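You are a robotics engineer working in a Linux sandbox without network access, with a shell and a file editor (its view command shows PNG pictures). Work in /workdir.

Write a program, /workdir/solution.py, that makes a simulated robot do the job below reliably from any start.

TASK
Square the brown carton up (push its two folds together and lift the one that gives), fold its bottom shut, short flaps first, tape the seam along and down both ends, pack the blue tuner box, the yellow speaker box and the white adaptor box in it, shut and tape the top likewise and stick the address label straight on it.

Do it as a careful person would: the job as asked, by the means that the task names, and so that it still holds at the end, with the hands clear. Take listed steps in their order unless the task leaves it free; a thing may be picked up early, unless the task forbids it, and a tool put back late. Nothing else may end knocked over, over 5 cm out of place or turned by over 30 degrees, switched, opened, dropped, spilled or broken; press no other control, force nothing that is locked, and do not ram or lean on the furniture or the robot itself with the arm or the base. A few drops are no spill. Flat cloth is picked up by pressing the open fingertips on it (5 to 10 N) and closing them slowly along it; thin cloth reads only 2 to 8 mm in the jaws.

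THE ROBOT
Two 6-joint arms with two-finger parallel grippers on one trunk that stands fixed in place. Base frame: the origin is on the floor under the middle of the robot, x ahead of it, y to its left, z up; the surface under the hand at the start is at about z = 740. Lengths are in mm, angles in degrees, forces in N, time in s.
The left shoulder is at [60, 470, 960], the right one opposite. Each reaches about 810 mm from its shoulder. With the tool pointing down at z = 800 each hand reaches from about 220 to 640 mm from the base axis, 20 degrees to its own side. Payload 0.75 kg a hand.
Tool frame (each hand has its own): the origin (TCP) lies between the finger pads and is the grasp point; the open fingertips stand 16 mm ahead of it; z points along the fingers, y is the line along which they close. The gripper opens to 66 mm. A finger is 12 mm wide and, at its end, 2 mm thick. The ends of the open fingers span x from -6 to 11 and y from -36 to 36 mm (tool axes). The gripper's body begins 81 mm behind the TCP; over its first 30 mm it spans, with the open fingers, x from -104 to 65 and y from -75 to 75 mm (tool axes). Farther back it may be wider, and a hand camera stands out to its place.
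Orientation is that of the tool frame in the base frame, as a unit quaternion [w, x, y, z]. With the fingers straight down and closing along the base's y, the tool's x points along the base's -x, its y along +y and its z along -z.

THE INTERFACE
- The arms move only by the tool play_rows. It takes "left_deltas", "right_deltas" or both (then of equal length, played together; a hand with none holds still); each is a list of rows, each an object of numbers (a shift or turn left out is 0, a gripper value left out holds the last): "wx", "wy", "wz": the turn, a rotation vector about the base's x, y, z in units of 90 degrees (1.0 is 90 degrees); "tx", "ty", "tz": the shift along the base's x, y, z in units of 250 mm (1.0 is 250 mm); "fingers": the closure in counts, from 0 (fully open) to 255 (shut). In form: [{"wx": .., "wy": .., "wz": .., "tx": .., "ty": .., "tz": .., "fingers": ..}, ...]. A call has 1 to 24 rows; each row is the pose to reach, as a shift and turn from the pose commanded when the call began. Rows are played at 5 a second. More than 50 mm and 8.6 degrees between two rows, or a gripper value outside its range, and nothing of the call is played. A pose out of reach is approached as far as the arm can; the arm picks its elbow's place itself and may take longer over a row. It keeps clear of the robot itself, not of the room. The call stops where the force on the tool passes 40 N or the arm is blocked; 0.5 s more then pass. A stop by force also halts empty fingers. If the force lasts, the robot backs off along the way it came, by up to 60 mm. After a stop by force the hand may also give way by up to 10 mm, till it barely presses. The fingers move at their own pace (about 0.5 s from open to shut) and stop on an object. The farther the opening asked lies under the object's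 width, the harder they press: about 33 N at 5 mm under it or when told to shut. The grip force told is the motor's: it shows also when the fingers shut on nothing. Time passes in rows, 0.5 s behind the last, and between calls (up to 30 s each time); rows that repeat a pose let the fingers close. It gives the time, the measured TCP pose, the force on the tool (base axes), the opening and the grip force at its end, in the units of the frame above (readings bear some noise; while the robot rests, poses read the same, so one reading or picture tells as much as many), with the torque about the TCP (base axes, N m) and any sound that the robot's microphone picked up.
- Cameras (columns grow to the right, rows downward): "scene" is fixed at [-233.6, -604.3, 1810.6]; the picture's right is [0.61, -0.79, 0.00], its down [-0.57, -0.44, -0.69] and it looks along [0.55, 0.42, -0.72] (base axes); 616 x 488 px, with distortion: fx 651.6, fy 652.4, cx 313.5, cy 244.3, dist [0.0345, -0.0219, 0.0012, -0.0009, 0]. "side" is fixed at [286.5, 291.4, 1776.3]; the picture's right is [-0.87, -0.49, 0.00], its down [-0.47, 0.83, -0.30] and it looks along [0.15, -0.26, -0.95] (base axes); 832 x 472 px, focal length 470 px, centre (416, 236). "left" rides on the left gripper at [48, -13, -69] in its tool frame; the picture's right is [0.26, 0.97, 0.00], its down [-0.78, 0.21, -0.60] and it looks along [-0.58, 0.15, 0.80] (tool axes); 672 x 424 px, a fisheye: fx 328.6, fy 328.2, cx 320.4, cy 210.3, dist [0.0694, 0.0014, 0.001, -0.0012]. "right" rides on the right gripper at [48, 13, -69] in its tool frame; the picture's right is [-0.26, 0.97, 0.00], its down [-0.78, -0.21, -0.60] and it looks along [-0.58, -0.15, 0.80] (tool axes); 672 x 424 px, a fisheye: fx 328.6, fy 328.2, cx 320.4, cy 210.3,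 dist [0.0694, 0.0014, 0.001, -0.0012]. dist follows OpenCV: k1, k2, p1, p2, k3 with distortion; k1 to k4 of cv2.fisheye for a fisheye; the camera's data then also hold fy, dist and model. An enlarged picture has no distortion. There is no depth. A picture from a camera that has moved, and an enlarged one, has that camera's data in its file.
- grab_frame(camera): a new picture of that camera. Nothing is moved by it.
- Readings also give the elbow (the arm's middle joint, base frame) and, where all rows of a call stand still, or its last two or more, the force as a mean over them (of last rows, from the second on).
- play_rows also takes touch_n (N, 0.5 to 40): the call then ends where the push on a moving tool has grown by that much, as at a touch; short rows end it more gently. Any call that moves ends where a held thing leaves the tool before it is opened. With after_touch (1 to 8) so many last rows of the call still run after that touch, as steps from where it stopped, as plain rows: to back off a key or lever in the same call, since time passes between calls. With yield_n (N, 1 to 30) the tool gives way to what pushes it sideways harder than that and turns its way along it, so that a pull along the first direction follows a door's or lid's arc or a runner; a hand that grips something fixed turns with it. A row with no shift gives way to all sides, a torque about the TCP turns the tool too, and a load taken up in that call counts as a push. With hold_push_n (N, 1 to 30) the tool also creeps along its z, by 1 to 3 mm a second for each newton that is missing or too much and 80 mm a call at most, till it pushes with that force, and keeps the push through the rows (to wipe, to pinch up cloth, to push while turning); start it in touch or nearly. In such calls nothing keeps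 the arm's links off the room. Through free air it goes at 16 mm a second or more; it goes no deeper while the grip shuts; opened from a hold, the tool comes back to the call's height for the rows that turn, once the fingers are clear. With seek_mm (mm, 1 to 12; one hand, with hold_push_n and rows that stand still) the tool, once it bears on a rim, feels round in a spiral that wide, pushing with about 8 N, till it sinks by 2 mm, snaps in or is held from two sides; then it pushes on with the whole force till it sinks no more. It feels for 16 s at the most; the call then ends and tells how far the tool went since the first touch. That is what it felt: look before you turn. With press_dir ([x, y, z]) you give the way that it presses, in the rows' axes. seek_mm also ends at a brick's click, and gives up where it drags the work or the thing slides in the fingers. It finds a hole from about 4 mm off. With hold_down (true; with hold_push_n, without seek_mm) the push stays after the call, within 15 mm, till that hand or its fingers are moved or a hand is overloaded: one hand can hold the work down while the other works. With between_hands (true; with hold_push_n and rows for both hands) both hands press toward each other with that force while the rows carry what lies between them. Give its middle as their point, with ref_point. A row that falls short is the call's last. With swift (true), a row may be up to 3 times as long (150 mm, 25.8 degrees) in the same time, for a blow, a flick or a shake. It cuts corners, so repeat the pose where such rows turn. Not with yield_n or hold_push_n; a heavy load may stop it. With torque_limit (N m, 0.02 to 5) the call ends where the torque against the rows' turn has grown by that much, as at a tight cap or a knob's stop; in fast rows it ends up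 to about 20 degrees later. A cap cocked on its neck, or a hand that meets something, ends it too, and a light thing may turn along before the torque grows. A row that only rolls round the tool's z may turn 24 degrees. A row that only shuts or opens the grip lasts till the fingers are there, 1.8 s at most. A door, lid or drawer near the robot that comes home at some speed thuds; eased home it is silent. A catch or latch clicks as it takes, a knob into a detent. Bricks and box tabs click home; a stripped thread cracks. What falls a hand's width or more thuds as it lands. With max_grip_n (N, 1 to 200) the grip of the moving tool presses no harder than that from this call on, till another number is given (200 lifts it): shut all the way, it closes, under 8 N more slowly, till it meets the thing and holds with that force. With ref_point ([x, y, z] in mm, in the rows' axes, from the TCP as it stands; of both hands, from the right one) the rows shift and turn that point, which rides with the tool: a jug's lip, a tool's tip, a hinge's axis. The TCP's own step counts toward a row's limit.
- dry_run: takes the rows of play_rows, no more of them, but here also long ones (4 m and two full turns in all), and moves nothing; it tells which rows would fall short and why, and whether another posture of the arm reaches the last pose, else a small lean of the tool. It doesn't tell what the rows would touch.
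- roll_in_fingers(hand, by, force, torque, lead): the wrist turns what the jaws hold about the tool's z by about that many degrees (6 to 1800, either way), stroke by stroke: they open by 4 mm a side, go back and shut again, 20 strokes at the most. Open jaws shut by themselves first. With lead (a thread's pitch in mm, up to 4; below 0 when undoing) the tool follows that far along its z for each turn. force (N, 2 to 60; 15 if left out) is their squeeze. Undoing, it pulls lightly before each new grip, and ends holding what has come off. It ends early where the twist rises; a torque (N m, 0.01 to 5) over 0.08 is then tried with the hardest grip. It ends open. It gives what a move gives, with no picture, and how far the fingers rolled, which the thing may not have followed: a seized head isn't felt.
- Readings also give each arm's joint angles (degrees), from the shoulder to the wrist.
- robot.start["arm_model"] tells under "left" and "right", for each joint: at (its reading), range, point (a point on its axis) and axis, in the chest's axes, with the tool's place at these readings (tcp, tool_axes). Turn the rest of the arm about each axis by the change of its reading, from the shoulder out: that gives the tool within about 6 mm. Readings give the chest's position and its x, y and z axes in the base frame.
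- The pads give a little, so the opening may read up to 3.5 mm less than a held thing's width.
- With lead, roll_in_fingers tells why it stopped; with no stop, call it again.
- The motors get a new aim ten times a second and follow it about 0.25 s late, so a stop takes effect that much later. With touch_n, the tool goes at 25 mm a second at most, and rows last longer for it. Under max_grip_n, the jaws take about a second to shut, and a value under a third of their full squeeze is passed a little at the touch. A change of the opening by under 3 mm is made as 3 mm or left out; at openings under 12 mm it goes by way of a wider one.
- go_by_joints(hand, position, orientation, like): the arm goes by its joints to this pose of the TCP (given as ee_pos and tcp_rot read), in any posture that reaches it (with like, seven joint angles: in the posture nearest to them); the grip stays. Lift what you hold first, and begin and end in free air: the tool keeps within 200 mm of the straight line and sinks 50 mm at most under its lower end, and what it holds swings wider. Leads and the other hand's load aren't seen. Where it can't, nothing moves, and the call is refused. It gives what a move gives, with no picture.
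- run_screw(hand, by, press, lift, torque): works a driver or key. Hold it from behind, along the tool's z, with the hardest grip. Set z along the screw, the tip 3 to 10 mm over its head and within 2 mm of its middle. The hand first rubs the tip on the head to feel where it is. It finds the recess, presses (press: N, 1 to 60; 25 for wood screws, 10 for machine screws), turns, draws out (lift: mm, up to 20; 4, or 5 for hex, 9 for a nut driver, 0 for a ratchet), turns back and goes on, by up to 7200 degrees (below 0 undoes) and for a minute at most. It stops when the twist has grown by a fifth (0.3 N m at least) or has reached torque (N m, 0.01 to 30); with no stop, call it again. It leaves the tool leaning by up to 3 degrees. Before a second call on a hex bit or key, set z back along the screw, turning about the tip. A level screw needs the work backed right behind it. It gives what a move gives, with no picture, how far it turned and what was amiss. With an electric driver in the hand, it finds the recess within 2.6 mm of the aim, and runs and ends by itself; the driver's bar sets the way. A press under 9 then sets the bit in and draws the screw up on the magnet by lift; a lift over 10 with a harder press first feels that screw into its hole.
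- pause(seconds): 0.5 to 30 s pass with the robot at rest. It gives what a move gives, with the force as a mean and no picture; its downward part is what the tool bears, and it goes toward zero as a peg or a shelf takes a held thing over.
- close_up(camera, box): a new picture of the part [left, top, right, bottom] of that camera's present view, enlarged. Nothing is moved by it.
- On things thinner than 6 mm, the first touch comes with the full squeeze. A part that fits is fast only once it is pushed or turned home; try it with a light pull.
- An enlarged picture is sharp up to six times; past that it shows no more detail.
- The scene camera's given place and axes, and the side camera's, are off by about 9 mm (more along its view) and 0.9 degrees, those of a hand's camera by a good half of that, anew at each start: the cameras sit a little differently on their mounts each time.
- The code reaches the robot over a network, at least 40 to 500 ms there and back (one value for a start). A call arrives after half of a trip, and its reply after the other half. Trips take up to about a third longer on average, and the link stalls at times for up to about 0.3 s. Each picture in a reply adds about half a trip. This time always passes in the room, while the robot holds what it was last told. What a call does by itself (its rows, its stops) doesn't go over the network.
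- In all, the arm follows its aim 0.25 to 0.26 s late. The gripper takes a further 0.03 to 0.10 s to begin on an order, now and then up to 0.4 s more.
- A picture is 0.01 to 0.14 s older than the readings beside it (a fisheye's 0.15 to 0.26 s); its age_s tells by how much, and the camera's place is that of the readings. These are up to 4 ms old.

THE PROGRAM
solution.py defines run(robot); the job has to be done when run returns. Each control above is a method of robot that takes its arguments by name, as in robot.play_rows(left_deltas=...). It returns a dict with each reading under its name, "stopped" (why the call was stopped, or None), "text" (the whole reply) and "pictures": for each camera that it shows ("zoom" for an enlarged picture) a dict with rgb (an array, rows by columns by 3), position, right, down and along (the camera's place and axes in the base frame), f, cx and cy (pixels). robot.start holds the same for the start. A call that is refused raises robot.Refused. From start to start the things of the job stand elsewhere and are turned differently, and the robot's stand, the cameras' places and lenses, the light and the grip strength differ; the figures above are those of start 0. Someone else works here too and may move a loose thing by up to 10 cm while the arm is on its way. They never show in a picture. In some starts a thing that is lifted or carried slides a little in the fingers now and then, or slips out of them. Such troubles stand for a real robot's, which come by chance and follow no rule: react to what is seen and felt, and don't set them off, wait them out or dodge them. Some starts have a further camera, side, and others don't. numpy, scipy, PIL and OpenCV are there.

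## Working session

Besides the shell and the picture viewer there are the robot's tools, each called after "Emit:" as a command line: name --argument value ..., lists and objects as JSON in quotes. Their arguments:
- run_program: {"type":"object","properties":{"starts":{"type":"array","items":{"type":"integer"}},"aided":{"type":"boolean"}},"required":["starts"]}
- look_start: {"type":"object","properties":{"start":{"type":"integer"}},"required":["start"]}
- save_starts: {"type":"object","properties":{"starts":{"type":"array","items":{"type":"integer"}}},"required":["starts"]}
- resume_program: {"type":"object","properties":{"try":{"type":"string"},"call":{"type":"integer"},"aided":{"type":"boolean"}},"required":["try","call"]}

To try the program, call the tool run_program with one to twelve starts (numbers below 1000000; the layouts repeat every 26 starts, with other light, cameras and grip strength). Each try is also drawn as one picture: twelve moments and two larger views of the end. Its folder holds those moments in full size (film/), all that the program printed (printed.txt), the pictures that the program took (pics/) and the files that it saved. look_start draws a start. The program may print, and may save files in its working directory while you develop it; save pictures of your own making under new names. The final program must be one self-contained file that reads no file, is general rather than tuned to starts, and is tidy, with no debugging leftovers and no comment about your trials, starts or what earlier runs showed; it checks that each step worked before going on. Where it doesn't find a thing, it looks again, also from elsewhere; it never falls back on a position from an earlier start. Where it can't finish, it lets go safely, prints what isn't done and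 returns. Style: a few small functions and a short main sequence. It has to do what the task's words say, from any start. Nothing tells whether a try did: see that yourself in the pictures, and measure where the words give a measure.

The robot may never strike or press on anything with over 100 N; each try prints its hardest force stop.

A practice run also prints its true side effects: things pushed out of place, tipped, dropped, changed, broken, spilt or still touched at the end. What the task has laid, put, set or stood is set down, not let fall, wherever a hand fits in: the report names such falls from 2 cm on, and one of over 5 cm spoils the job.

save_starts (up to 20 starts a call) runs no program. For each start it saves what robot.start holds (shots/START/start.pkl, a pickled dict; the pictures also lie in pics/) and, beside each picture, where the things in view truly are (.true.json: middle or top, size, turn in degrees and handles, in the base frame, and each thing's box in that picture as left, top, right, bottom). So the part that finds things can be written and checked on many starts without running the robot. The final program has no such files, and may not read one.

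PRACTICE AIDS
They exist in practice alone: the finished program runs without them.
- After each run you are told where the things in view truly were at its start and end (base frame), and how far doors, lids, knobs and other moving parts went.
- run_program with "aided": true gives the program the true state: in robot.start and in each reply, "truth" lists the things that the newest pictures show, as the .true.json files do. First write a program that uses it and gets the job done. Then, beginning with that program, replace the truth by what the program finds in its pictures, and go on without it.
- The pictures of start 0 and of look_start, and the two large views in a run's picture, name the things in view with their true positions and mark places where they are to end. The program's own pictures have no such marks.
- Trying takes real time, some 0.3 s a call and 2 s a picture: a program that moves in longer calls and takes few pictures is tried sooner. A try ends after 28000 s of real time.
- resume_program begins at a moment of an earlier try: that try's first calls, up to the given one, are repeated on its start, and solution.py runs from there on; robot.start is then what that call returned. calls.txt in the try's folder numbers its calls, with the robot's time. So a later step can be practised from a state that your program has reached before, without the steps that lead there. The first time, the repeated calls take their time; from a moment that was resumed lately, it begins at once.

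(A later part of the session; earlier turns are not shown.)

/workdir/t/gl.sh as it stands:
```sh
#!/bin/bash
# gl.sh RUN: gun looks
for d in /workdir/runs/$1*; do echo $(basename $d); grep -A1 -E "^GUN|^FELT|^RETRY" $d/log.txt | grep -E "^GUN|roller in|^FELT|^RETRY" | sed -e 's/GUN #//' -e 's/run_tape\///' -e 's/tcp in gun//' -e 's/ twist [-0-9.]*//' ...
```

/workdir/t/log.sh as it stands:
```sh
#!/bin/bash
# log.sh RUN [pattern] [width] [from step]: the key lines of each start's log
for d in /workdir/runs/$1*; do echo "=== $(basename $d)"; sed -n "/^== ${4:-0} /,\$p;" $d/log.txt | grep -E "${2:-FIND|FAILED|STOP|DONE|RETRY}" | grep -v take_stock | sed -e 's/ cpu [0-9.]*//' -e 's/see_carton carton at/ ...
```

Emit:
run_program --starts '[36,28,45,43,34,35]' --aided true

```text
start 36: the program ran to its end; ended at 1332 s after 612 calls; force stops 0; side effects: none; picture: runs/072_start36/film.png
truly, at the start (base frame, mm): brown carton middle [480.0, 158.0, 743.0], turned -90.0 degrees; blue tuner box middle [576.0, 453.0, 768.0], turned -94.0 degrees; brown carton inside top [436.0, 158.0, 829.0], turned -90.0 degrees; yellow speaker box middle [482.0, 466.0, 766.0], turned -97.0 degrees; white adaptor box middle [383.0, 479.0, 772.0], turned -100.0 degrees; address label middle [538.0, -206.0, 823.0], turned -96.0 degrees; brown carton back bottom flap middle [386.0, -12.0, 753.0], turned to 0.0 degrees (shut 90.0, open 0.0); brown carton right bottom flap middle [390.0, -47.0, 747.0], turned to 0.2 degrees (shut 90.0, open 0.0); brown carton back wall middle [480.0, -12.0, 753.0], turned to 178.0 degrees (shut 90.0, open 0.0); brown carton right wall middle [480.0, -47.0, 747.0], turned to 2.0 degrees (shut 90.0, open 0.0); order board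 middle [472.0, 467.0, 744.0], turned -97.0 degrees; brown carton front bottom flap middle [386.0, 158.0, 743.0], turned to -0.0 degrees (shut 90.0, open 0.0); brown carton left bottom flap middle [390.0, 193.0, 749.0], turned to 0.1 degrees (shut 90.0, open 0.0); brown carton back top flap middle [574.0, -12.0, 753.0], turned to 0.0 degrees (shut 90.0, open 0.0); brown carton left wall middle [480.0, 193.0, 749.0], turned to 2.0 degrees (shut 90.0, open 0.0); label feeder middle [564.0, -209.0, 785.0], turned -96.0 degrees
truly, at the end (base frame, mm): brown carton middle [451.0, 102.0, 792.0], turned -34.0 degrees; blue tuner box middle [358.0, 58.0, 767.0], turned -127.0 degrees; brown carton inside top [403.0, 30.0, 748.0], turned -34.0 degrees; yellow speaker box middle [352.0, 66.0, 805.0], turned -127.0 degrees; white adaptor box middle [414.0, 24.0, 767.0], turned -121.0 degrees; address label middle [377.0, -6.0, 845.0], turned 56.0 degrees; brown carton left top flap middle [341.0, 73.0, 839.0], turned to 89.9 degrees (shut 90.0, open 0.0); brown carton front top flap middle [427.0, 67.0, 843.0], turned to 90.2 degrees (shut 90.0, open 0.0); brown carton back top flap middle [384.0, -10.0, 843.0], turned to 90.2 degrees (shut 90.0, open 0.0); brown carton left wall middle [304.0, 96.0, 792.0], turned to 87.8 degrees (shut 90.0, open 0.0); brown carton back wall middle [360.0, -46.0, 792.0], turned to 92.2 degrees (shut 90.0, open 0.0); brown carton right top flap middle [471.0, -16.0, 838.0], turned to 91.4 degrees (shut 90.0, open 0.0); brown carton left bottom flap middle [341.0, 73.0, 745.0], turned to 89.7 degrees (shut 90.0, open 0.0)
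truly, parts that move: brown carton back bottom flap turns from 90 (shut) to 0 (open) degrees: 0 at the start, -10.8 to 90.5 on the way, 90 at the end; brown carton right bottom flap turns from 90 (shut) to 0 (open) degrees: 0.2 at the start, 0.2 to 170.7 on the way, 89.9 at the end; brown carton back wall turns from 90 (shut) to 0 (open) degrees: 178 at the start, 45 to 178 on the way, 92.2 at the end; brown carton right wall turns from 90 (shut) to 0 (open) degrees: 2 at the start, 2 to 135 on the way, 87.8 at the end; brown carton front bottom flap turns from 90 (shut) to 0 (open) degrees: -0 at the start, -2.9 to 90.4 on the way, 90 at the end; brown carton left bottom flap turns from 90 (shut) to 0 (open) degrees: 0.1 at the start, 0.1 to 167.9 on the way, 89.7 at the end; brown carton back top flap turns from 90 (shut) to 0 (open) degrees: 0 at the start, -2.2 to 90.3 on the way, 90.2 at the end; brown carton left wall turns from 90 (shut) to 0 (open) degrees: 2 at the start, 2 to 135 on the way, 87.8 at the end
pack again: the blue tuner box has been moved

start 28: the program ran to its end; ended at 1436 s after 623 calls; force stops 0; side effects: none; picture: runs/072_start28/film.png
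truly, at the start (base frame, mm): brown carton middle [410.0, 59.0, 743.0], turned -84.0 degrees; blue tuner box middle [584.0, 369.0, 768.0], turned -91.0 degrees; brown carton inside top [366.0, 56.0, 830.0], turned -84.0 degrees; yellow speaker box middle [490.0, 377.0, 766.0], turned -94.0 degrees; white adaptor box middle [390.0, 385.0, 772.0], turned -98.0 degrees; address label middle [589.0, -297.0, 823.0], turned -106.0 degrees; brown carton back bottom flap middle [333.0, -119.0, 756.0], turned to 0.0 degrees (shut 90.0, open 0.0); order board middle [480.0, 377.0, 744.0], turned -95.0 degrees; brown carton back wall middle [427.0, -110.0, 755.0], turned to 178.0 degrees (shut 90.0, open 0.0); brown carton front bottom flap middle [317.0, 50.0, 744.0], turned to -0.0 degrees (shut 90.0, open 0.0); brown carton left bottom flap middle [317.0, 86.0, 750.0], turned to 0.0 degrees (shut 90.0, open 0.0); brown carton left wall middle [407.0, 94.0, 750.0], turned to 2.0 degrees (shut 90.0, open 0.0); brown carton back top flap middle [520.0, -101.0, 755.0], turned to 0.0 degrees (shut 90.0, open 0.0); brown carton front top flap middle [504.0, 68.0, 743.0], turned to 0.2 degrees (shut 90.0, open 0.0); brown carton left top flap middle [496.0, 103.0, 749.0], turned to 0.1 degrees (shut 90.0, open 0.0); packing board middle [507.0, -331.0, 744.0], turned -106.0 degrees
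truly, at the end (base frame, mm): brown carton middle [444.0, 46.0, 792.0], turned -33.0 degrees; blue tuner box middle [359.0, -7.0, 767.0], turned -121.0 degrees; brown carton inside top [397.0, -26.0, 748.0], turned -33.0 degrees; yellow speaker box middle [329.0, 4.0, 804.0], turned -99.0 degrees; white adaptor box middle [404.0, -38.0, 767.0], turned -121.0 degrees; address label middle [370.0, -59.0, 845.0], turned 57.0 degrees; brown carton left top flap middle [334.0, 16.0, 839.0], turned to 89.9 degrees (shut 90.0, open 0.0); brown carton front top flap middle [420.0, 10.0, 843.0], turned to 90.2 degrees (shut 90.0, open 0.0); brown carton back top flap middle [378.0, -67.0, 843.0], turned to 90.2 degrees (shut 90.0, open 0.0); brown carton left wall middle [297.0, 38.0, 792.0], turned to 87.7 degrees (shut 90.0, open 0.0); brown carton back wall middle [355.0, -103.0, 792.0], turned to 92.3 degrees (shut 90.0, open 0.0); brown carton right top flap middle [465.0, -72.0, 839.0], turned to 90.0 degrees (shut 90.0, open 0.0); brown carton left bottom flap middle [334.0, 16.0, 745.0], turned to 89.7 degrees (shut 90.0, open 0.0); brown carton right wall middle [502.0, -95.0, 792.0], turned to 87.7 degrees (shut 90.0, open 0.0); brown carton front bottom flap middle [420.0, 10.0, 742.0], turned to 90.0 degrees (shut 90.0, open 0.0)
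truly, parts that move: brown carton back bottom flap turns from 90 (shut) to 0 (open) degrees: 0 at the start, -9.1 to 90.4 on the way, 90 at the end; brown carton back wall turns from 90 (shut) to 0 (open) degrees: 178 at the start, 45 to 178 on the way, 92.3 at the end; brown carton front bottom flap turns from 90 (shut) to 0 (open) degrees: -0 at the start, -2.6 to 90.4 on the way, 90 at the end; brown carton left bottom flap turns from 90 (shut) to 0 (open) degrees: 0 at the start, 0 to 163.9 on the way, 89.7 at the end; brown carton left wall turns from 90 (shut) to 0 (open) degrees: 2 at the start, 2 to 135 on the way, 87.7 at the end; brown carton back top flap turns from 90 (shut) to 0 (open) degrees: 0 at the start, -1.8 to 90.3 on the way, 90.2 at the end; brown carton front top flap turns from 90 (shut) to 0 (open) degrees: 0.2 at the start, -1.7 to 90.3 on the way, 90.2 at the end; brown carton left top flap turns from 90 (shut) to 0 (open) degrees: 0.1 at the start, -1.3 to 100.4 on the way, 89.9 at the end
fold_top_long_flaps again: the carton does not come along

start 45: the program ran to its end; ended at 1461 s after 676 calls; force stops 0; side effects: none; picture: runs/072_start45/film.png
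truly, at the start (base frame, mm): blue tuner box middle [560.0, 467.0, 768.0], turned -79.0 degrees; brown carton inside top [441.0, 182.0, 829.0], turned -107.0 degrees; yellow speaker box middle [466.0, 455.0, 766.0], turned -82.0 degrees; white adaptor box middle [367.0, 442.0, 772.0], turned -85.0 degrees; address label middle [559.0, -209.0, 823.0], turned -91.0 degrees; brown carton back bottom flap middle [344.0, 34.0, 752.0], turned to 0.0 degrees (shut 90.0, open 0.0); brown carton right bottom flap middle [338.0, -1.0, 745.0], turned to 0.0 degrees (shut 90.0, open 0.0); brown carton back wall middle [434.0, 6.0, 752.0], turned to 178.0 degrees (shut 90.0, open 0.0); brown carton right wall middle [423.0, -27.0, 746.0], turned to 2.0 degrees (shut 90.0, open 0.0); brown carton back top flap middle [523.0, -22.0, 753.0], turned to -0.4 degrees (shut 90.0, open 0.0); brown carton right top flap middle [509.0, -54.0, 747.0], turned to 0.7 degrees (shut 90.0, open 0.0); brown carton front bottom flap middle [395.0, 196.0, 742.0], turned to 0.3 degrees (shut 90.0, open 0.0); brown carton left bottom flap middle [409.0, 229.0, 749.0], turned to 0.1 degrees (shut 90.0, open 0.0); brown carton left wall middle [495.0, 202.0, 749.0], turned to 2.0 degrees (shut 90.0, open 0.0); brown carton front top flap middle [574.0, 140.0, 743.0], turned to -0.0 degrees (shut 90.0, open 0.0); brown carton left top flap middle [581.0, 175.0, 749.0], turned to 0.1 degrees (shut 90.0, open 0.0)
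truly, at the end (base frame, mm): brown carton middle [445.0, 88.0, 792.0], turned -34.0 degrees; blue tuner box middle [355.0, 44.0, 767.0], turned 55.0 degrees; yellow speaker box middle [345.0, 50.0, 805.0], turned 54.0 degrees; white adaptor box middle [407.0, 8.0, 767.0], turned 59.0 degrees; address label middle [364.0, -20.0, 845.0], turned 57.0 degrees; brown carton left top flap middle [335.0, 59.0, 839.0], turned to 90.0 degrees (shut 90.0, open 0.0); brown carton front top flap middle [421.0, 52.0, 843.0], turned to 90.2 degrees (shut 90.0, open 0.0); brown carton back top flap middle [379.0, -24.0, 843.0], turned to 90.2 degrees (shut 90.0, open 0.0); brown carton left wall middle [298.0, 81.0, 792.0], turned to 87.7 degrees (shut 90.0, open 0.0); brown carton back wall middle [355.0, -60.0, 792.0], turned to 92.3 degrees (shut 90.0, open 0.0); brown carton right top flap middle [465.0, -31.0, 838.0], turned to 91.8 degrees (shut 90.0, open 0.0); brown carton left bottom flap middle [335.0, 59.0, 745.0], turned to 89.7 degrees (shut 90.0, open 0.0); brown carton right wall middle [501.0, -54.0, 792.0], turned to 87.7 degrees (shut 90.0, open 0.0); brown carton front bottom flap middle [421.0, 52.0, 742.0], turned to 90.0 degrees (shut 90.0, open 0.0)
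truly, parts that move: brown carton back bottom flap turns from 90 (shut) to 0 (open) degrees: 0 at the start, -10.1 to 90.3 on the way, 90 at the end; brown carton right bottom flap turns from 90 (shut) to 0 (open) degrees: 0 at the start, 0 to 164.1 on the way, 89.7 at the end; brown carton back wall turns from 90 (shut) to 0 (open) degrees: 178 at the start, 45 to 178 on the way, 92.3 at the end; brown carton right wall turns from 90 (shut) to 0 (open) degrees: 2 at the start, 2 to 135 on the way, 87.7 at the end; brown carton back top flap turns from 90 (shut) to 0 (open) degrees: -0.4 at the start, -2.2 to 90.3 on the way, 90.2 at the end; brown carton right top flap turns from 90 (shut) to 0 (open) degrees: 0.7 at the start, 0.7 to 163.6 on the way, 91.8 at the end; brown carton front bottom flap turns from 90 (shut) to 0 (open) degrees: 0.3 at the start, -2.6 to 90.3 on the way, 90 at the end; brown carton left bottom flap turns from 90 (shut) to 0 (open) degrees: 0.1 at the start, -0.3 to 163.7 on the way, 89.7 at the end
run_tape again: the gun does not settle in the fingers

start 43: the program ran to its end; ended at 1394 s after 567 calls; force stops 0; side effects: none; picture: runs/072_start43/film.png
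truly, at the start (base frame, mm): brown carton middle [467.0, -25.0, 742.0], turned -90.0 degrees; blue tuner box middle [433.0, 378.0, 768.0], turned 4.0 degrees; brown carton inside top [422.0, -25.0, 829.0], turned -90.0 degrees; yellow speaker box middle [434.0, 283.0, 766.0], turned 1.0 degrees; white adaptor box middle [434.0, 183.0, 772.0], turned -3.0 degrees; address label middle [537.0, -415.0, 823.0], turned -90.0 degrees; order board middle [434.0, 273.0, 744.0], turned 0.0 degrees; brown carton back bottom flap middle [373.0, -195.0, 752.0], turned to 0.1 degrees (shut 90.0, open 0.0); brown carton front bottom flap middle [373.0, -25.0, 742.0], turned to -0.0 degrees (shut 90.0, open 0.0); brown carton left bottom flap middle [377.0, 10.0, 749.0], turned to 0.1 degrees (shut 90.0, open 0.0); brown carton right bottom flap middle [377.0, -230.0, 745.0], turned to -0.1 degrees (shut 90.0, open 0.0); brown carton back wall middle [467.0, -195.0, 752.0], turned to 178.0 degrees (shut 90.0, open 0.0); brown carton left wall middle [467.0, 10.0, 749.0], turned to 2.0 degrees (shut 90.0, open 0.0); brown carton right wall middle [467.0, -230.0, 745.0], turned to 2.0 degrees (shut 90.0, open 0.0); brown carton back top flap middle [561.0, -195.0, 752.0], turned to 0.1 degrees (shut 90.0, open 0.0); brown carton front top flap middle [561.0, -25.0, 742.0], turned to -0.0 degrees (shut 90.0, open 0.0)
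truly, at the end (base frame, mm): brown carton middle [458.0, 27.0, 792.0], turned -34.0 degrees; blue tuner box middle [367.0, -15.0, 767.0], turned 55.0 degrees; brown carton inside top [409.0, -45.0, 748.0], turned -34.0 degrees; yellow speaker box middle [357.0, -11.0, 805.0], turned 54.0 degrees; white adaptor box middle [422.0, -52.0, 769.0], turned 56.0 degrees; address label middle [382.0, -82.0, 845.0], turned 58.0 degrees; brown carton left top flap middle [347.0, -2.0, 839.0], turned to 89.9 degrees (shut 90.0, open 0.0); brown carton front top flap middle [434.0, -9.0, 843.0], turned to 90.2 degrees (shut 90.0, open 0.0); brown carton back top flap middle [390.0, -85.0, 843.0], turned to 90.2 degrees (shut 90.0, open 0.0); brown carton left wall middle [310.0, 20.0, 792.0], turned to 87.9 degrees (shut 90.0, open 0.0); brown carton back wall middle [366.0, -121.0, 792.0], turned to 92.1 degrees (shut 90.0, open 0.0); brown carton right top flap middle [477.0, -92.0, 836.0], turned to 94.2 degrees (shut 90.0, open 0.0); brown carton left bottom flap middle [347.0, -2.0, 745.0], turned to 89.7 degrees (shut 90.0, open 0.0)
truly, parts that move: brown carton back bottom flap turns from 90 (shut) to 0 (open) degrees: 0.1 at the start, -9 to 90.4 on the way, 90 at the end; brown carton front bottom flap turns from 90 (shut) to 0 (open) degrees: -0 at the start, -2.5 to 90.4 on the way, 90 at the end; brown carton left bottom flap turns from 90 (shut) to 0 (open) degrees: 0.1 at the start, -6.4 to 164.9 on the way, 89.7 at the end; brown carton right bottom flap turns from 90 (shut) to 0 (open) degrees: -0.1 at the start, -0.1 to 165.8 on the way, 89.7 at the end; brown carton back wall turns from 90 (shut) to 0 (open) degrees: 178 at the start, 45 to 178 on the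 way, 92.1 at the end; brown carton left wall turns from 90 (shut) to 0 (open) degrees: 2 at the start, 2 to 135 on the way, 87.9 at the end; brown carton right wall turns from 90 (shut) to 0 (open) degrees: 2 at the start, 2 to 135 on the way, 87.9 at the end; brown carton back top flap turns from 90 (shut) to 0 (open) degrees: 0.1 at the start, -1.1 to 90.4 on the way, 90.2 at the end

start 34: the program ran to its end; ended at 1352 s after 618 calls; force stops 1, the hardest at 40 N; side effects: none; picture: runs/072_start34/film.png
truly, at the start (base frame, mm): brown carton middle [419.0, 97.0, 743.0], turned -96.0 degrees; blue tuner box middle [414.0, 551.0, 768.0], turned 14.0 degrees; brown carton inside top [375.0, 103.0, 830.0], turned -96.0 degrees; yellow speaker box middle [431.0, 458.0, 766.0], turned 11.0 degrees; white adaptor box middle [450.0, 359.0, 772.0], turned 7.0 degrees; address label middle [558.0, -256.0, 823.0], turned -98.0 degrees; brown carton back bottom flap middle [308.0, -62.0, 754.0], turned to 0.0 degrees (shut 90.0, open 0.0); brown carton back wall middle [402.0, -72.0, 754.0], turned to 178.0 degrees (shut 90.0, open 0.0); brown carton right bottom flap middle [309.0, -98.0, 748.0], turned to -0.0 degrees (shut 90.0, open 0.0); brown carton right wall middle [398.0, -107.0, 748.0], turned to 2.0 degrees (shut 90.0, open 0.0); brown carton front bottom flap middle [325.0, 107.0, 743.0], turned to -0.1 degrees (shut 90.0, open 0.0); brown carton left bottom flap middle [333.0, 141.0, 749.0], turned to 0.1 degrees (shut 90.0, open 0.0); brown carton left wall middle [422.0, 132.0, 749.0], turned to 2.0 degrees (shut 90.0, open 0.0); brown carton back top flap middle [495.0, -81.0, 754.0], turned to 0.0 degrees (shut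 90.0, open 0.0); order board middle [433.0, 448.0, 744.0], turned 10.0 degrees; brown carton right top flap middle [488.0, -116.0, 748.0], turned to 0.0 degrees (shut 90.0, open 0.0)
truly, at the end (base frame, mm): brown carton middle [450.0, 57.0, 792.0], turned -34.0 degrees; blue tuner box middle [360.0, 11.0, 767.0], turned 57.0 degrees; yellow speaker box middle [349.0, 18.0, 805.0], turned 55.0 degrees; white adaptor box middle [410.0, -23.0, 769.0], turned 57.0 degrees; address label middle [375.0, -51.0, 845.0], turned 56.0 degrees; brown carton left top flap middle [339.0, 28.0, 839.0], turned to 89.9 degrees (shut 90.0, open 0.0); brown carton front top flap middle [426.0, 21.0, 843.0], turned to 90.2 degrees (shut 90.0, open 0.0); brown carton back top flap middle [381.0, -55.0, 843.0], turned to 90.2 degrees (shut 90.0, open 0.0); brown carton left wall middle [302.0, 51.0, 792.0], turned to 88.2 degrees (shut 90.0, open 0.0); brown carton back wall middle [357.0, -90.0, 792.0], turned to 91.8 degrees (shut 90.0, open 0.0); brown carton right top flap middle [468.0, -62.0, 839.0], turned to 89.9 degrees (shut 90.0, open 0.0); brown carton left bottom flap middle [339.0, 28.0, 745.0], turned to 89.7 degrees (shut 90.0, open 0.0)
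truly, parts that move: brown carton back bottom flap turns from 90 (shut) to 0 (open) degrees: 0 at the start, -10.9 to 90.3 on the way, 90 at the end; brown carton back wall turns from 90 (shut) to 0 (open) degrees: 178 at the start, 45 to 178 on the way, 91.8 at the end; brown carton right bottom flap turns from 90 (shut) to 0 (open) degrees: -0 at the start, -0.1 to 158.5 on the way, 89.7 at the end; brown carton right wall turns from 90 (shut) to 0 (open) degrees: 2 at the start, 2 to 135 on the way, 88.2 at the end; brown carton front bottom flap turns from 90 (shut) to 0 (open) degrees: -0.1 at the start, -2.8 to 90.3 on the way, 90 at the end; brown carton left bottom flap turns from 90 (shut) to 0 (open) degrees: 0.1 at the start, -0 to 158 on the way, 89.7 at the end; brown carton left wall turns from 90 (shut) to 0 (open) degrees: 2 at the start, 2 to 135 on the way, 88.2 at the end; brown carton back top flap turns from 90 (shut) to 0 (open) degrees: 0 at the start, -1.6 to 90.3 on the way, 90.2 at the end
pop again: stopped in row 3 (left hand): the force on the tool passed its limit at 40 N (the readings are from after the stop); the commanded pose is now the measured one

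start 35: the program ran to its end; ended at 1418 s after 602 calls; force stops 0; side effects: none; picture: runs/072_start35/film.png
truly, at the start (base frame, mm): brown carton middle [487.0, 82.0, 743.0], turned -104.0 degrees; blue tuner box middle [646.0, 380.0, 768.0], turned -87.0 degrees; brown carton inside top [444.0, 93.0, 830.0], turned -104.0 degrees; yellow speaker box middle [551.0, 381.0, 766.0], turned -90.0 degrees; white adaptor box middle [451.0, 382.0, 772.0], turned -94.0 degrees; address label middle [596.0, -250.0, 823.0], turned -97.0 degrees; brown carton back bottom flap middle [356.0, -61.0, 755.0], turned to 0.0 degrees (shut 90.0, open 0.0); brown carton right bottom flap middle [351.0, -96.0, 748.0], turned to -0.0 degrees (shut 90.0, open 0.0); brown carton back wall middle [447.0, -83.0, 755.0], turned to 178.0 degrees (shut 90.0, open 0.0); brown carton right wall middle [439.0, -118.0, 748.0], turned to 2.0 degrees (shut 90.0, open 0.0); brown carton front bottom flap middle [396.0, 104.0, 743.0], turned to -0.1 degrees (shut 90.0, open 0.0); order board middle [541.0, 381.0, 744.0], turned -91.0 degrees; brown carton left bottom flap middle [408.0, 137.0, 750.0], turned to 0.1 degrees (shut 90.0, open 0.0); brown carton back top flap middle [538.0, -105.0, 755.0], turned to 0.0 degrees (shut 90.0, open 0.0); brown carton right top flap middle [526.0, -139.0, 748.0], turned to 0.3 degrees (shut 90.0, open 0.0); brown carton left wall middle [495.0, 116.0, 750.0], turned to 2.0 degrees (shut 90.0, open 0.0)
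truly, at the end (base frame, mm): brown carton middle [432.0, 68.0, 792.0], turned -31.0 degrees; blue tuner box middle [343.0, 35.0, 767.0], turned 69.0 degrees; brown carton inside top [387.0, -6.0, 748.0], turned -31.0 degrees; yellow speaker box middle [324.0, 46.0, 805.0], turned 72.0 degrees; white adaptor box middle [393.0, -5.0, 767.0], turned -112.0 degrees; address label middle [364.0, -42.0, 845.0], turned 58.0 degrees; brown carton left top flap middle [324.0, 34.0, 839.0], turned to 89.9 degrees (shut 90.0, open 0.0); brown carton front top flap middle [410.0, 31.0, 843.0], turned to 90.2 degrees (shut 90.0, open 0.0); brown carton back top flap middle [370.0, -47.0, 843.0], turned to 90.2 degrees (shut 90.0, open 0.0); brown carton left wall middle [286.0, 55.0, 792.0], turned to 87.7 degrees (shut 90.0, open 0.0); brown carton back wall middle [348.0, -84.0, 792.0], turned to 92.3 degrees (shut 90.0, open 0.0); brown carton right top flap middle [457.0, -50.0, 839.0], turned to 89.9 degrees (shut 90.0, open 0.0); brown carton left bottom flap middle [324.0, 34.0, 745.0], turned to 89.7 degrees (shut 90.0, open 0.0); brown carton front bottom flap middle [410.0, 31.0, 742.0], turned to 90.0 degrees (shut 90.0, open 0.0)
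truly, parts that move: brown carton back bottom flap turns from 90 (shut) to 0 (open) degrees: 0 at the start, -11.1 to 90.4 on the way, 90 at the end; brown carton right bottom flap turns from 90 (shut) to 0 (open) degrees: -0 at the start, -0 to 164.4 on the way, 90.1 at the end; brown carton back wall turns from 90 (shut) to 0 (open) degrees: 178 at the start, 45 to 178 on the way, 92.3 at the end; brown carton right wall turns from 90 (shut) to 0 (open) degrees: 2 at the start, 2 to 135 on the way, 87.7 at the end; brown carton front bottom flap turns from 90 (shut) to 0 (open) degrees: -0.1 at the start, -2.6 to 90.4 on the way, 90 at the end; brown carton left bottom flap turns from 90 (shut) to 0 (open) degrees: 0.1 at the start, -0.1 to 168.3 on the way, 89.7 at the end; brown carton back top flap turns from 90 (shut) to 0 (open) degrees: 0 at the start, -2.2 to 90.3 on the way, 90.2 at the end; brown carton right top flap turns from 90 (shut) to 0 (open) degrees: 0.3 at the start, 0.3 to 160.3 on the way, 89.9 at the end
pack again: the yellow speaker box is not in the fingers
```

```bash
cd /workdir && bash t/gl.sh 072 && bash t/log.sh 072 "FAILED|STOP|DONE|RETRY" 200
```

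```text
072_start28
193 lev [-58. -20.1 -5.2] droop 16.9  [ 24.2 -142.8 55.8] True 0.64 est droop 15.0 tcp [-60.9 -17. 4.4]
197 lev [-54.9 -19.9 -4.6] droop 0.2  [ 35.7 -141.3 59. ] True 0.51 est droop 0.0 tcp [-57.9 -17. 1.6]
201 lev [-53. -19.7 -4.1] droop -11.4  [ 25.7 -141.3 56. ] True 0.58 est droop -13.1 tcp [-56.2 -17. 6.1]
205 lev [-54.2 -19.4 -4.4] droop -11.6  [ 7.7 -143.1 51. ] True 0.74 est droop -10.8 tcp [-56.9 -17. -0.5]
210 1st [-54.7 -20. -4.8] droop -11.6  [ -4.3 -179. 41.5] True 0.77 est droop -11.9 tcp [-56.7 -17. 0.7]
220 1st [-60.8 -19.7 -3.7] droop -10.8  [ -0.6 -145.7 39.5] True 0.73 est droop -11.1 tcp [-63.2 -17. 1.1]
FELT [-1.2 -0. 0.3]
FELT [-0.2 0. 0. ]
RETRY fold_top_long_flaps again: the carton does not come al
526 lev [-53.4 -20. -7.6] droop 19.7  [ 28.7 -143.1 62.7] True 0.66 est droop 18.3 tcp [-56.8 -17. 1.8]
530 lev [-50.7 -19.5 -5.8] droop 1.3  [ 34.3 -142.5 63.4] True 0.56 est droop 0.2 tcp [-53.9 -17. 2.4]
534 lev [-50.1 -18.8 -5.3] droop -7.8  [ 32.7 -140.6 62.7] True 0.55 est droop -8.3 tcp [-53.5 -17. 1.5]
539 1st [-50.8 -19.5 -6.3] droop -7.9  [ -6. -179.9 39.4] True 0.72 est droop -8.2 tcp [-53.3 -17. -0.9]
549 1st [-58.4 -20.2 -6.7] droop -5.2  [ 5. -145.4 41. ] True 0.59 est droop -5.3 tcp [-60.7 -17. -3. ]
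FELT [-1.2 -0. 0.1]
FELT [-1. 0. 0.1]
072_start34
RETRY pop again: stopped in row 3 (left hand): the force on 
208 lev [-48.5 -16.5 -1.9] droop 2.3  [ -23.2 -139.2 55.6] True 0.60 est droop 3.1 tcp [-50.1 -17. 0.6]
212 lev [-49.3 -16.4 -1.4] droop 2.5  [ 13.2 -141.7 58.7] True 0.77 est droop 1.9 tcp [-50.9 -17. 4.4]
216 lev [-49. -15.6 -1.2] droop 2.3  [ 43.1 -140.7 68.6] True 0.60 est droop 2.3 tcp [-51.2 -17. 3.5]
220 lev [-49.3 -16.3 -1.7] droop 0.7  [ 68.8 -140.2 82.9] True 0.64 est droop 1.7 tcp [-51.3 -17. 0.5]
224 lev [-45.4 -16.4 -0.5] droop -16.5  [ 46.3 -140.6 70. ] True 0.57 est droop -15.2 tcp [-48.1 -17. 1.7]
228 lev [-46.2 -16.3 -1.3] droop -16.8  [ 22. -139.3 59.3] True 0.59 est droop -17.8 tcp [-48. -17. 7.2]
232 lev [-45.1 -15.9 -1.4] droop -16.9  [ -10.1 -140.6 54.1] True 0.59 est droop -17.4 tcp [-46.8 -17. 3. ]
236 lev [-45. -15.6 -1.5] droop -16.8  [ -40.7 -143.3 53.4] True 0.67 est droop -17.9 tcp [-46.8 -17. 5.8]
240 lev [-45.3 -16.4 -1.3] droop -15.2  [ -66.7 -142. 59. ] True 0.46 est droop -13.6 tcp [-46.4 -17. -6.4]
245 1st [-45.2 -16.4 -1.1] droop -14.9  [ 1.7 -176.9 40.3] True 0.72 est droop -16.2 tcp [-47.2 -17. 3.1]
255 1st [-51.6 -16.4 -0.7] droop -11.0  [ 14.6 -144.3 38. ] True 0.70 est droop -12.9 tcp [-54.4 -17. 5.9]
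FELT [-1.8 -0. 0.4]
FELT [-0.1 0. 0. ]
521 lev [-52.1 -16.9 -4.3] droop 23.1  [ 43.3 -139. 72.8] True 0.60 est droop 23.5 tcp [-54.7 -17. -0.6]
525 lev [-50.5 -16.2 -2.8] droop 12.4  [ 69.2 -139.2 84.3] True 0.62 est droop 13.7 tcp [-53.1 -17. -1.6]
529 lev [-47.5 -16.4 -1. ] droop -10.1  [ 64.2 -141.7 78.5] True 0.65 est droop -9.1 tcp [-49.2 -17. 1.4]
534 1st [-46.7 -16.5 -1.8] droop -10.1  [ -4.6 -175.9 42.3] True 0.65 est droop -10.9 tcp [-48.6 -17. 2.4]
544 1st [-53.2 -15.9 -2.1] droop -7.7  [ 6.8 -144.7 40.3] True 0.53 est droop -8.4 tcp [-55.7 -17. 1.5]
FELT [-1.8 0. 0.3]
FELT [ 0.2 -0. -0. ]
072_start35
185 lev [-49.9 -16.6 -7.9] droop 14.6  [ 12.8 -140. 59.9] True 0.76 est droop 12.9 tcp [-52.8 -17. -1.5]
189 lev [-47.5 -15.5 -6. ] droop 2.6  [ 37. -141.6 65.8] True 0.51 est droop 0.9 tcp [-50.2 -17. 2.5]
193 lev [-47.2 -15.9 -6.3] droop -1.2  [ 52.5 -141.7 73.6] True 0.54 est droop -0.4 tcp [-49. -17. -3.1]
197 lev [-46.5 -16.1 -5.4] droop -9.4  [ 52.8 -140.9 73.4] True 0.53 est droop -8.5 tcp [-48.2 -17. -3. ]
202 1st [-47.6 -16.8 -7.1] droop -9.3  [ -4.8 -176.6 39.7] True 0.66 est droop -8.6 tcp [-49.2 -17. -4.9]
212 1st [-55.2 -16.5 -6.9] droop -6.2  [ 7.5 -142.9 41.2] True 0.66 est droop -6.8 tcp [-56.8 -17. -3. ]
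FELT [-0.6 -0. 0.1]
FELT [-0.9 0. 0.1]
RETRY pack again: the yellow speaker box is not in the finge
504 lev [-48.6 -15.7 -7.9] droop 23.5  [ 38.8 -138.6 70.8] True 0.54 est droop 22.2 tcp [-51.6 -17. -1.8]
508 lev [-48. -15.7 -6. ] droop 9.4  [ 57.3 -142.5 79.3] True 0.54 est droop 10.5 tcp [-50.4 -17. -3.8]
512 lev [-44.8 -15.8 -4.4] droop -10.2  [ 55.7 -141.2 76.1] True 0.52 est droop -10.4 tcp [-46.3 -17. -0.5]
517 1st [-45.1 -16.8 -5.9] droop -10.7  [ -5.1 -177.3 38. ] True 0.64 est droop -10.1 tcp [-47. -17. -4.3]
527 1st [-51.2 -16.1 -6.1] droop -8.1  [ 6.1 -142.8 42.5] True 0.67 est droop -8.3 tcp [-53.9 -17. -3.3]
FELT [-0.5 -0. 0.1]
FELT [-0.3 -0. 0. ]
072_start36
186 lev [-48.2 -20.6 -5.4] droop 3.4  [ -23.6 -144.4 56.7] True 0.62 est droop 3.0 tcp [-50.5 -17. -2.1]
190 lev [-48.9 -21.1 -5.9] droop 3.5  [ 13.4 -146.5 59.8] True 0.73 est droop 1.9 tcp [-50.8 -17. -1.4]
194 lev [-48.6 -22. -5.2] droop 2.7  [ 40.9 -146.6 67.8] True 0.57 est droop 1.9 tcp [-50.2 -17. -0.4]
198 lev [-46.4 -20.6 -5. ] droop -2.1  [ 56.2 -145.1 75.3] True 0.58 est droop -1.3 tcp [-48.3 -17. -4.1]
202 lev [-45.2 -21.3 -5.1] droop -18.2  [ 30.1 -146.3 63. ] True 0.60 est droop -19.1 tcp [-47.8 -17. 1.1]
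206 lev [-45.3 -21.5 -5.8] droop -17.3  [ -2.2 -147.1 56.2] True 0.63 est droop -17.3 tcp [-47.9 -17. -4.5]
210 lev [-46. -21.3 -5.7] droop -17.6  [ -34.8 -146.3 52.8] True 0.69 est droop -17.2 tcp [-44.2 -17. -2.1]
214 lev [-45.7 -21.6 -5.8] droop -16.8  [ -63.6 -145.5 56.3] True 0.54 est droop -15.7 tcp [-48.6 -17. -10.6]
218 lev [-47.3 -21.7 -5.6] droop -9.3  [ -64.8 -147.7 55.1] True 0.54 est droop -8.0 tcp [-50.5 -17. -10.9]
223 1st [-47.9 -22.4 -5.8] droop -9.2  [ 1.7 -182.6 41.2] True 0.68 est droop -8.9 tcp [-50. -17. -5.2]
233 1st [-54. -21.8 -5.6] droop -8.8  [ 0.3 -147.1 39.8] True 0.57 est droop -8.6 tcp [-56.7 -17. -3.3]
FELT [-2. -0. 0.3]
FELT [-1.2 0. 0.2]
RETRY pack again: the blue tuner box has been moved
514 lev [-51.1 -21.3 -9.1] droop 20.9  [ 29.9 -144.6 63.4] True 0.65 est droop 18.8 tcp [-53.7 -17. -0. ]
518 lev [-49.5 -21.4 -7.4] droop 4.3  [ 41.4 -147.1 67. ] True 0.54 est droop 4.1 tcp [-51.7 -17. -2.9]
522 lev [-48.1 -21.2 -6.6] droop -6.7  [ 46.4 -145.6 69. ] True 0.62 est droop -5.6 tcp [-49.8 -17. -4.3]
527 1st [-48.2 -21.3 -8. ] droop -6.2  [ -5.2 -184.4 37.8] True 0.67 est droop -6.1 tcp [-50.5 -17. -4.8]
537 1st [-54.1 -22. -7.8] droop -5.0  [ -0.1 -150. 41.4] True 0.48 est droop -4.0 tcp [-57.4 -17. -7.4]
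FELT [-1.1 -0. 0.1]
FELT [-0.9 0. 0.1]
072_start43
185 lev [-53.1 -18.8 -1.7] droop 18.0  [ 27.7 -142.1 63.1] True 0.67 est droop 16.7 tcp [-52.5 -17. 3.4]
189 lev [-52.2 -18.8 -1. ] droop 6.6  [ 54.5 -140.5 71.9] True 0.54 est droop 6.1 tcp [-51.1 -17. 2.4]
193 lev [-48.8 -18.4 0.7] droop -10.1  [ 50. -142.3 72.4] True 0.56 est droop -10.4 tcp [-48.4 -17. 3.4]
198 1st [-47.3 -18.6 0.4] droop -10.4  [ -4.3 -178.6 41. ] True 0.61 est droop -10.9 tcp [-47.1 -17. 0.8]
208 1st [-54. -19.3 1. ] droop -8.9  [ 8.4 -144.6 40.3] True 0.45 est droop -10.2 tcp [-54.2 -17. 1.5]
FELT [ 0.5 0. -0.1]
FELT [ 0.2 -0. -0. ]
469 lev [-52.1 -19. -1.2] droop 16.7  [ 22.3 -141.5 63.7] True 0.71 est droop 14.2 tcp [-51.9 -17. 3.8]
473 lev [-51.7 -18.8 -0.1] droop 3.7  [ 46.8 -143.2 70.1] True 0.58 est droop 3.6 tcp [-51.2 -17. 2.4]
477 lev [-49.3 -18.8 0.1] droop -7.9  [ 48.4 -143.5 69.3] True 0.54 est droop -8.4 tcp [-49. -17. 2.7]
482 1st [-47.9 -20.2 0.5] droop -8.5  [ -2. -178.4 40.5] True 0.67 est droop -8.7 tcp [-48.3 -17. -0.3]
492 1st [-54.9 -19.1 -0.4] droop -5.1  [ 13.2 -147.1 38.6] True 0.56 est droop -6.6 tcp [-55. -17. -0.4]
FELT [ 1. 0. -0.1]
FELT [ 0.1 -0. -0. ]
072_start45
182 lev [-47.3 -14.6 -3.2] droop 3.3  [ -19.7 -135.5 57.7] True 0.48 est droop 3.8 tcp [-44.7 -17. -3.3]
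186 lev [-48.2 -14.2 -3.6] droop 3.1  [ 15.2 -138.4 62.3] True 0.72 est droop 0.8 tcp [-44.4 -17. 3.8]
190 lev [-48. -14.4 -2.8] droop 3.2  [ 43.1 -137. 71. ] True 0.52 est droop 2.7 tcp [-50.8 -17. 1.5]
194 lev [-47.1 -14.7 -2.7] droop 1.0  [ 68. -138. 84.5] True 0.55 est droop 2.5 tcp [-49.8 -17. -2.5]
198 lev [-44.2 -14.3 -2.8] droop -18.3  [ 39. -139.8 68.5] True 0.51 est droop -19.1 tcp [-47.1 -17. 3. ]
202 lev [-44.7 -14.2 -3.2] droop -19.1  [ 0.5 -136.8 56.2] True 0.63 est droop -19.2 tcp [-41.6 -17. -1.2]
206 lev [-45.8 -14.6 -3.1] droop -18.4  [ -32.7 -139. 54.3] True 0.58 est droop -19.0 tcp [-48.1 -17. 1.2]
210 lev [-44.5 -15.1 -3.3] droop -17.5  [ -66.8 -141.6 58.7] True 0.57 est droop -16.9 tcp [-48.1 -17. -7.8]
214 lev [-47.1 -14.6 -3.4] droop -7.6  [ -63. -139.3 57.5] True 0.44 est droop -6.5 tcp [-45. -17. -8.4]
219 1st [-47.1 -15.1 -3.5] droop -7.6  [ 2.5 -171.4 36.1] True 0.66 est droop -8.6 tcp [-50.6 -17. -1.2]
229 1st [-53.3 -14.2 -3.1] droop -6.6  [ 5.5 -141.3 41.3] True 0.56 est droop -7.5 tcp [-58.2 -17. -0.4]
FELT [-4.2 -0. 0.6]
FELT [ 1.8 -0. -0.3]
496 lev [-47.3 -14.9 -5.3] droop 3.9  [ -21.5 -139.3 56.3] True 0.58 est droop 4.5 tcp [-49.6 -17. -3.4]
500 lev [-47.5 -15.1 -4.6] droop 3.9  [ 18. -138.1 60.8] True 0.72 est droop 2.1 tcp [-26.6 -17. 1.2]
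504 lev [-47.9 -14.3 -4.8] droop 4.1  [ 49.9 -138.7 73.9] True 0.49 est droop 3.9 tcp [-50.2 -17. -0.8]
508 lev [-47.3 -14.6 -4.3] droop -3.3  [ 63.9 -136.7 80.7] True 0.54 est droop -0.6 tcp [-48.6 -17. -5.3]
512 lev [-45. -15.6 -4.4] droop -16.4  [ 42.6 -137.4 69.2] True 0.52 est droop -17.5 tcp [-47.6 -17. 0.8]
516 lev [-44.9 -14.9 -5.4] droop -16.9  [ 10.6 -136.8 59.2] True 0.70 est droop -18.3 tcp [-48.1 -17. -0.3]
520 lev [-45.1 -14.8 -4.8] droop -16.6  [ -22.4 -138.2 53.3] True 0.54 est droop -16.8 tcp [-47.4 -17. -1.5]
524 lev [-45.1 -14.5 -5.3] droop -16.1  [ -49.7 -137.6 54.6] True 0.71 est droop -16.8 tcp [-42. -17. -5.1]
528 lev [-44.5 -14.7 -5.8] droop -14.4  [ -72.9 -137.9 58.7] False 0.31 est droop -16.8 tcp [-42. -17. -5.1]
RETRY run_tape again: the gun does not settle in the fingers
569 lev [-47.5 -15.3 -1.2] droop 0.9  [ -26.2 -138.7 54.7] True 0.56 est droop 0.2 tcp [-49.9 -17. 3.3]
573 lev [-48.4 -14.6 -1.3] droop 1.3  [ -0.1 -138.8 58.7] True 0.61 est droop 1.3 tcp [-27.1 -17. -0.6]
577 lev [-46.9 -14.9 -0.2] droop 1.2  [ 29.3 -137.7 67.9] True 0.60 est droop -1.3 tcp [-50. -17. 7.3]
581 lev [-47.4 -15. -0.3] droop 0.8  [ 49.6 -140.3 74.3] True 0.56 est droop 1.1 tcp [-50.1 -17. 2.9]
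585 lev [-44.7 -14.9 0.1] droop -10.8  [ 41.9 -137.2 72.1] True 0.55 est droop -10.8 tcp [-47.7 -17. 3.8]
590 1st [-45.7 -15.4 -1.1] droop -11.2  [ -4.7 -173. 42.5] True 0.60 est droop -11.4 tcp [-49. -17. 0.1]
600 1st [-51.6 -14.6 -1. ] droop -8.6  [ 8.7 -141.9 42.6] True 0.56 est droop -9.1 tcp [-56.2 -17. 0.4]
FELT [-2.4 -0. 0.4]
FELT [ 0.1 -0. -0. ]
=== 072_start28
#129 t327 crease/grip l tip[407 119 896] e[-3 -4 2][-1 0 -1] gap10.9  STOP stopped in row 2 (right hand): the held thing left the tool
#129 t327 crease/grip r tip[411 -118 896] e[-1 2 2][0 0 0] gap10.9  STOP stopped in row 2 (right hand): the held thing left the tool
#412 t980 crease/grip r tip[403 -133 813] e[0 1 3][0 0 0] gap26.5  STOP stopped in row 2 (right hand): the held thing left the tool
RETRY top_long_flaps again: the carton does not come along
DONE t 1436
=== 072_start34
#44 t114 pop/press_folds l tip[446 277 747] e[-3 11 6][0 1 0] gap0.0 P[0 -10 -7]  STOP stopped in row 3 (left hand): the force on the tool passed its limit at 40 N (the readings are from after the sto
#44 t114 pop/press_folds r tip[446 -146 748] e[-4 -10 -4][-1 1 0] gap29.8 P[0 10 -10]  STOP stopped in row 3 (left hand): the force on the tool passed its limit at 40 N (the readings are from after th
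RETRY pop again: stopped in row 3 (left hand): the force on the tool passed its limit at 40 N (the readings are from after the stop)
#143 t346 crease/grip l tip[407 117 897] e[-2 -6 3][-1 0 -1] gap27.3  STOP stopped in row 2 (left hand): the held thing left the tool
#143 t346 crease/grip r tip[408 -114 896] e[-4 7 2][1 0 0] gap27.3  STOP stopped in row 2 (left hand): the held thing left the tool
DONE t 1352
=== 072_start35
#120 t310 crease/grip l tip[408 115 893] e[-3 -5 0][-1 0 0] gap11.7  STOP stopped in row 1 (right hand): the held thing left the tool
#120 t310 crease/grip r tip[410 -120 894] e[-3 5 1][1 0 0] gap13.1  STOP stopped in row 1 (right hand): the held thing left the tool
#121 t312 crease/grip l tip[409 115 894] e[1 0 0][0 0 0] gap9.2  STOP stopped in row 1 (left hand): the held thing left the tool
#121 t312 crease/grip r tip[410 -121 894] e[0 -1 0][0 0 0] gap11.6  STOP stopped in row 1 (left hand): the held thing left the tool
RETRY pack again: the yellow speaker box is not in the fingers
#423 t1019 crease/grip r tip[402 -122 811] e[0 1 2][0 -1 0] gap27.5  STOP stopped in row 4 (right hand): the held thing left the tool
DONE t 1418
=== 072_start36
#121 t304 crease/grip l tip[402 120 894] e[-5 -6 0][-1 0 0] gap11.2  STOP stopped in row 2 (left hand): the held thing left the tool
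#121 t304 crease/grip r tip[407 -114 893] e[-2 4 -1][0 0 0] gap10.9  STOP stopped in row 2 (left hand): the held thing left the tool
#122 t305 crease/grip l tip[402 120 894] e[0 0 0][0 0 0] gap9.4  STOP stopped in row 1 (left hand): the held thing left the tool
#122 t305 crease/grip r tip[407 -115 893] e[1 -1 0][0 0 0] gap9.8  STOP stopped in row 1 (left hand): the held thing left the tool
RETRY pack again: the blue tuner box has been mv
#444 t980 crease/grip r tip[401 -59 813] e[1 2 4][0 -1 0] gap25.9  STOP stopped in row 2 (right hand): the held thing left the tool
#446 t984 crease/grip r tip[402 -58 815] e[0 1 2][0 0 0] gap12.4  STOP stopped in row 3 (right hand): the held thing left the tool
DONE t 1332
=== 072_start43
#401 t1001 crease/grip r tip[396 -144 812] e[1 0 2][0 0 0] gap10.4  STOP stopped in row 4 (right hand): the held thing left the tool
DONE t 1394
=== 072_start45
RETRY run_tape again: the gun does not settle in the fingers
DONE t 1461
```

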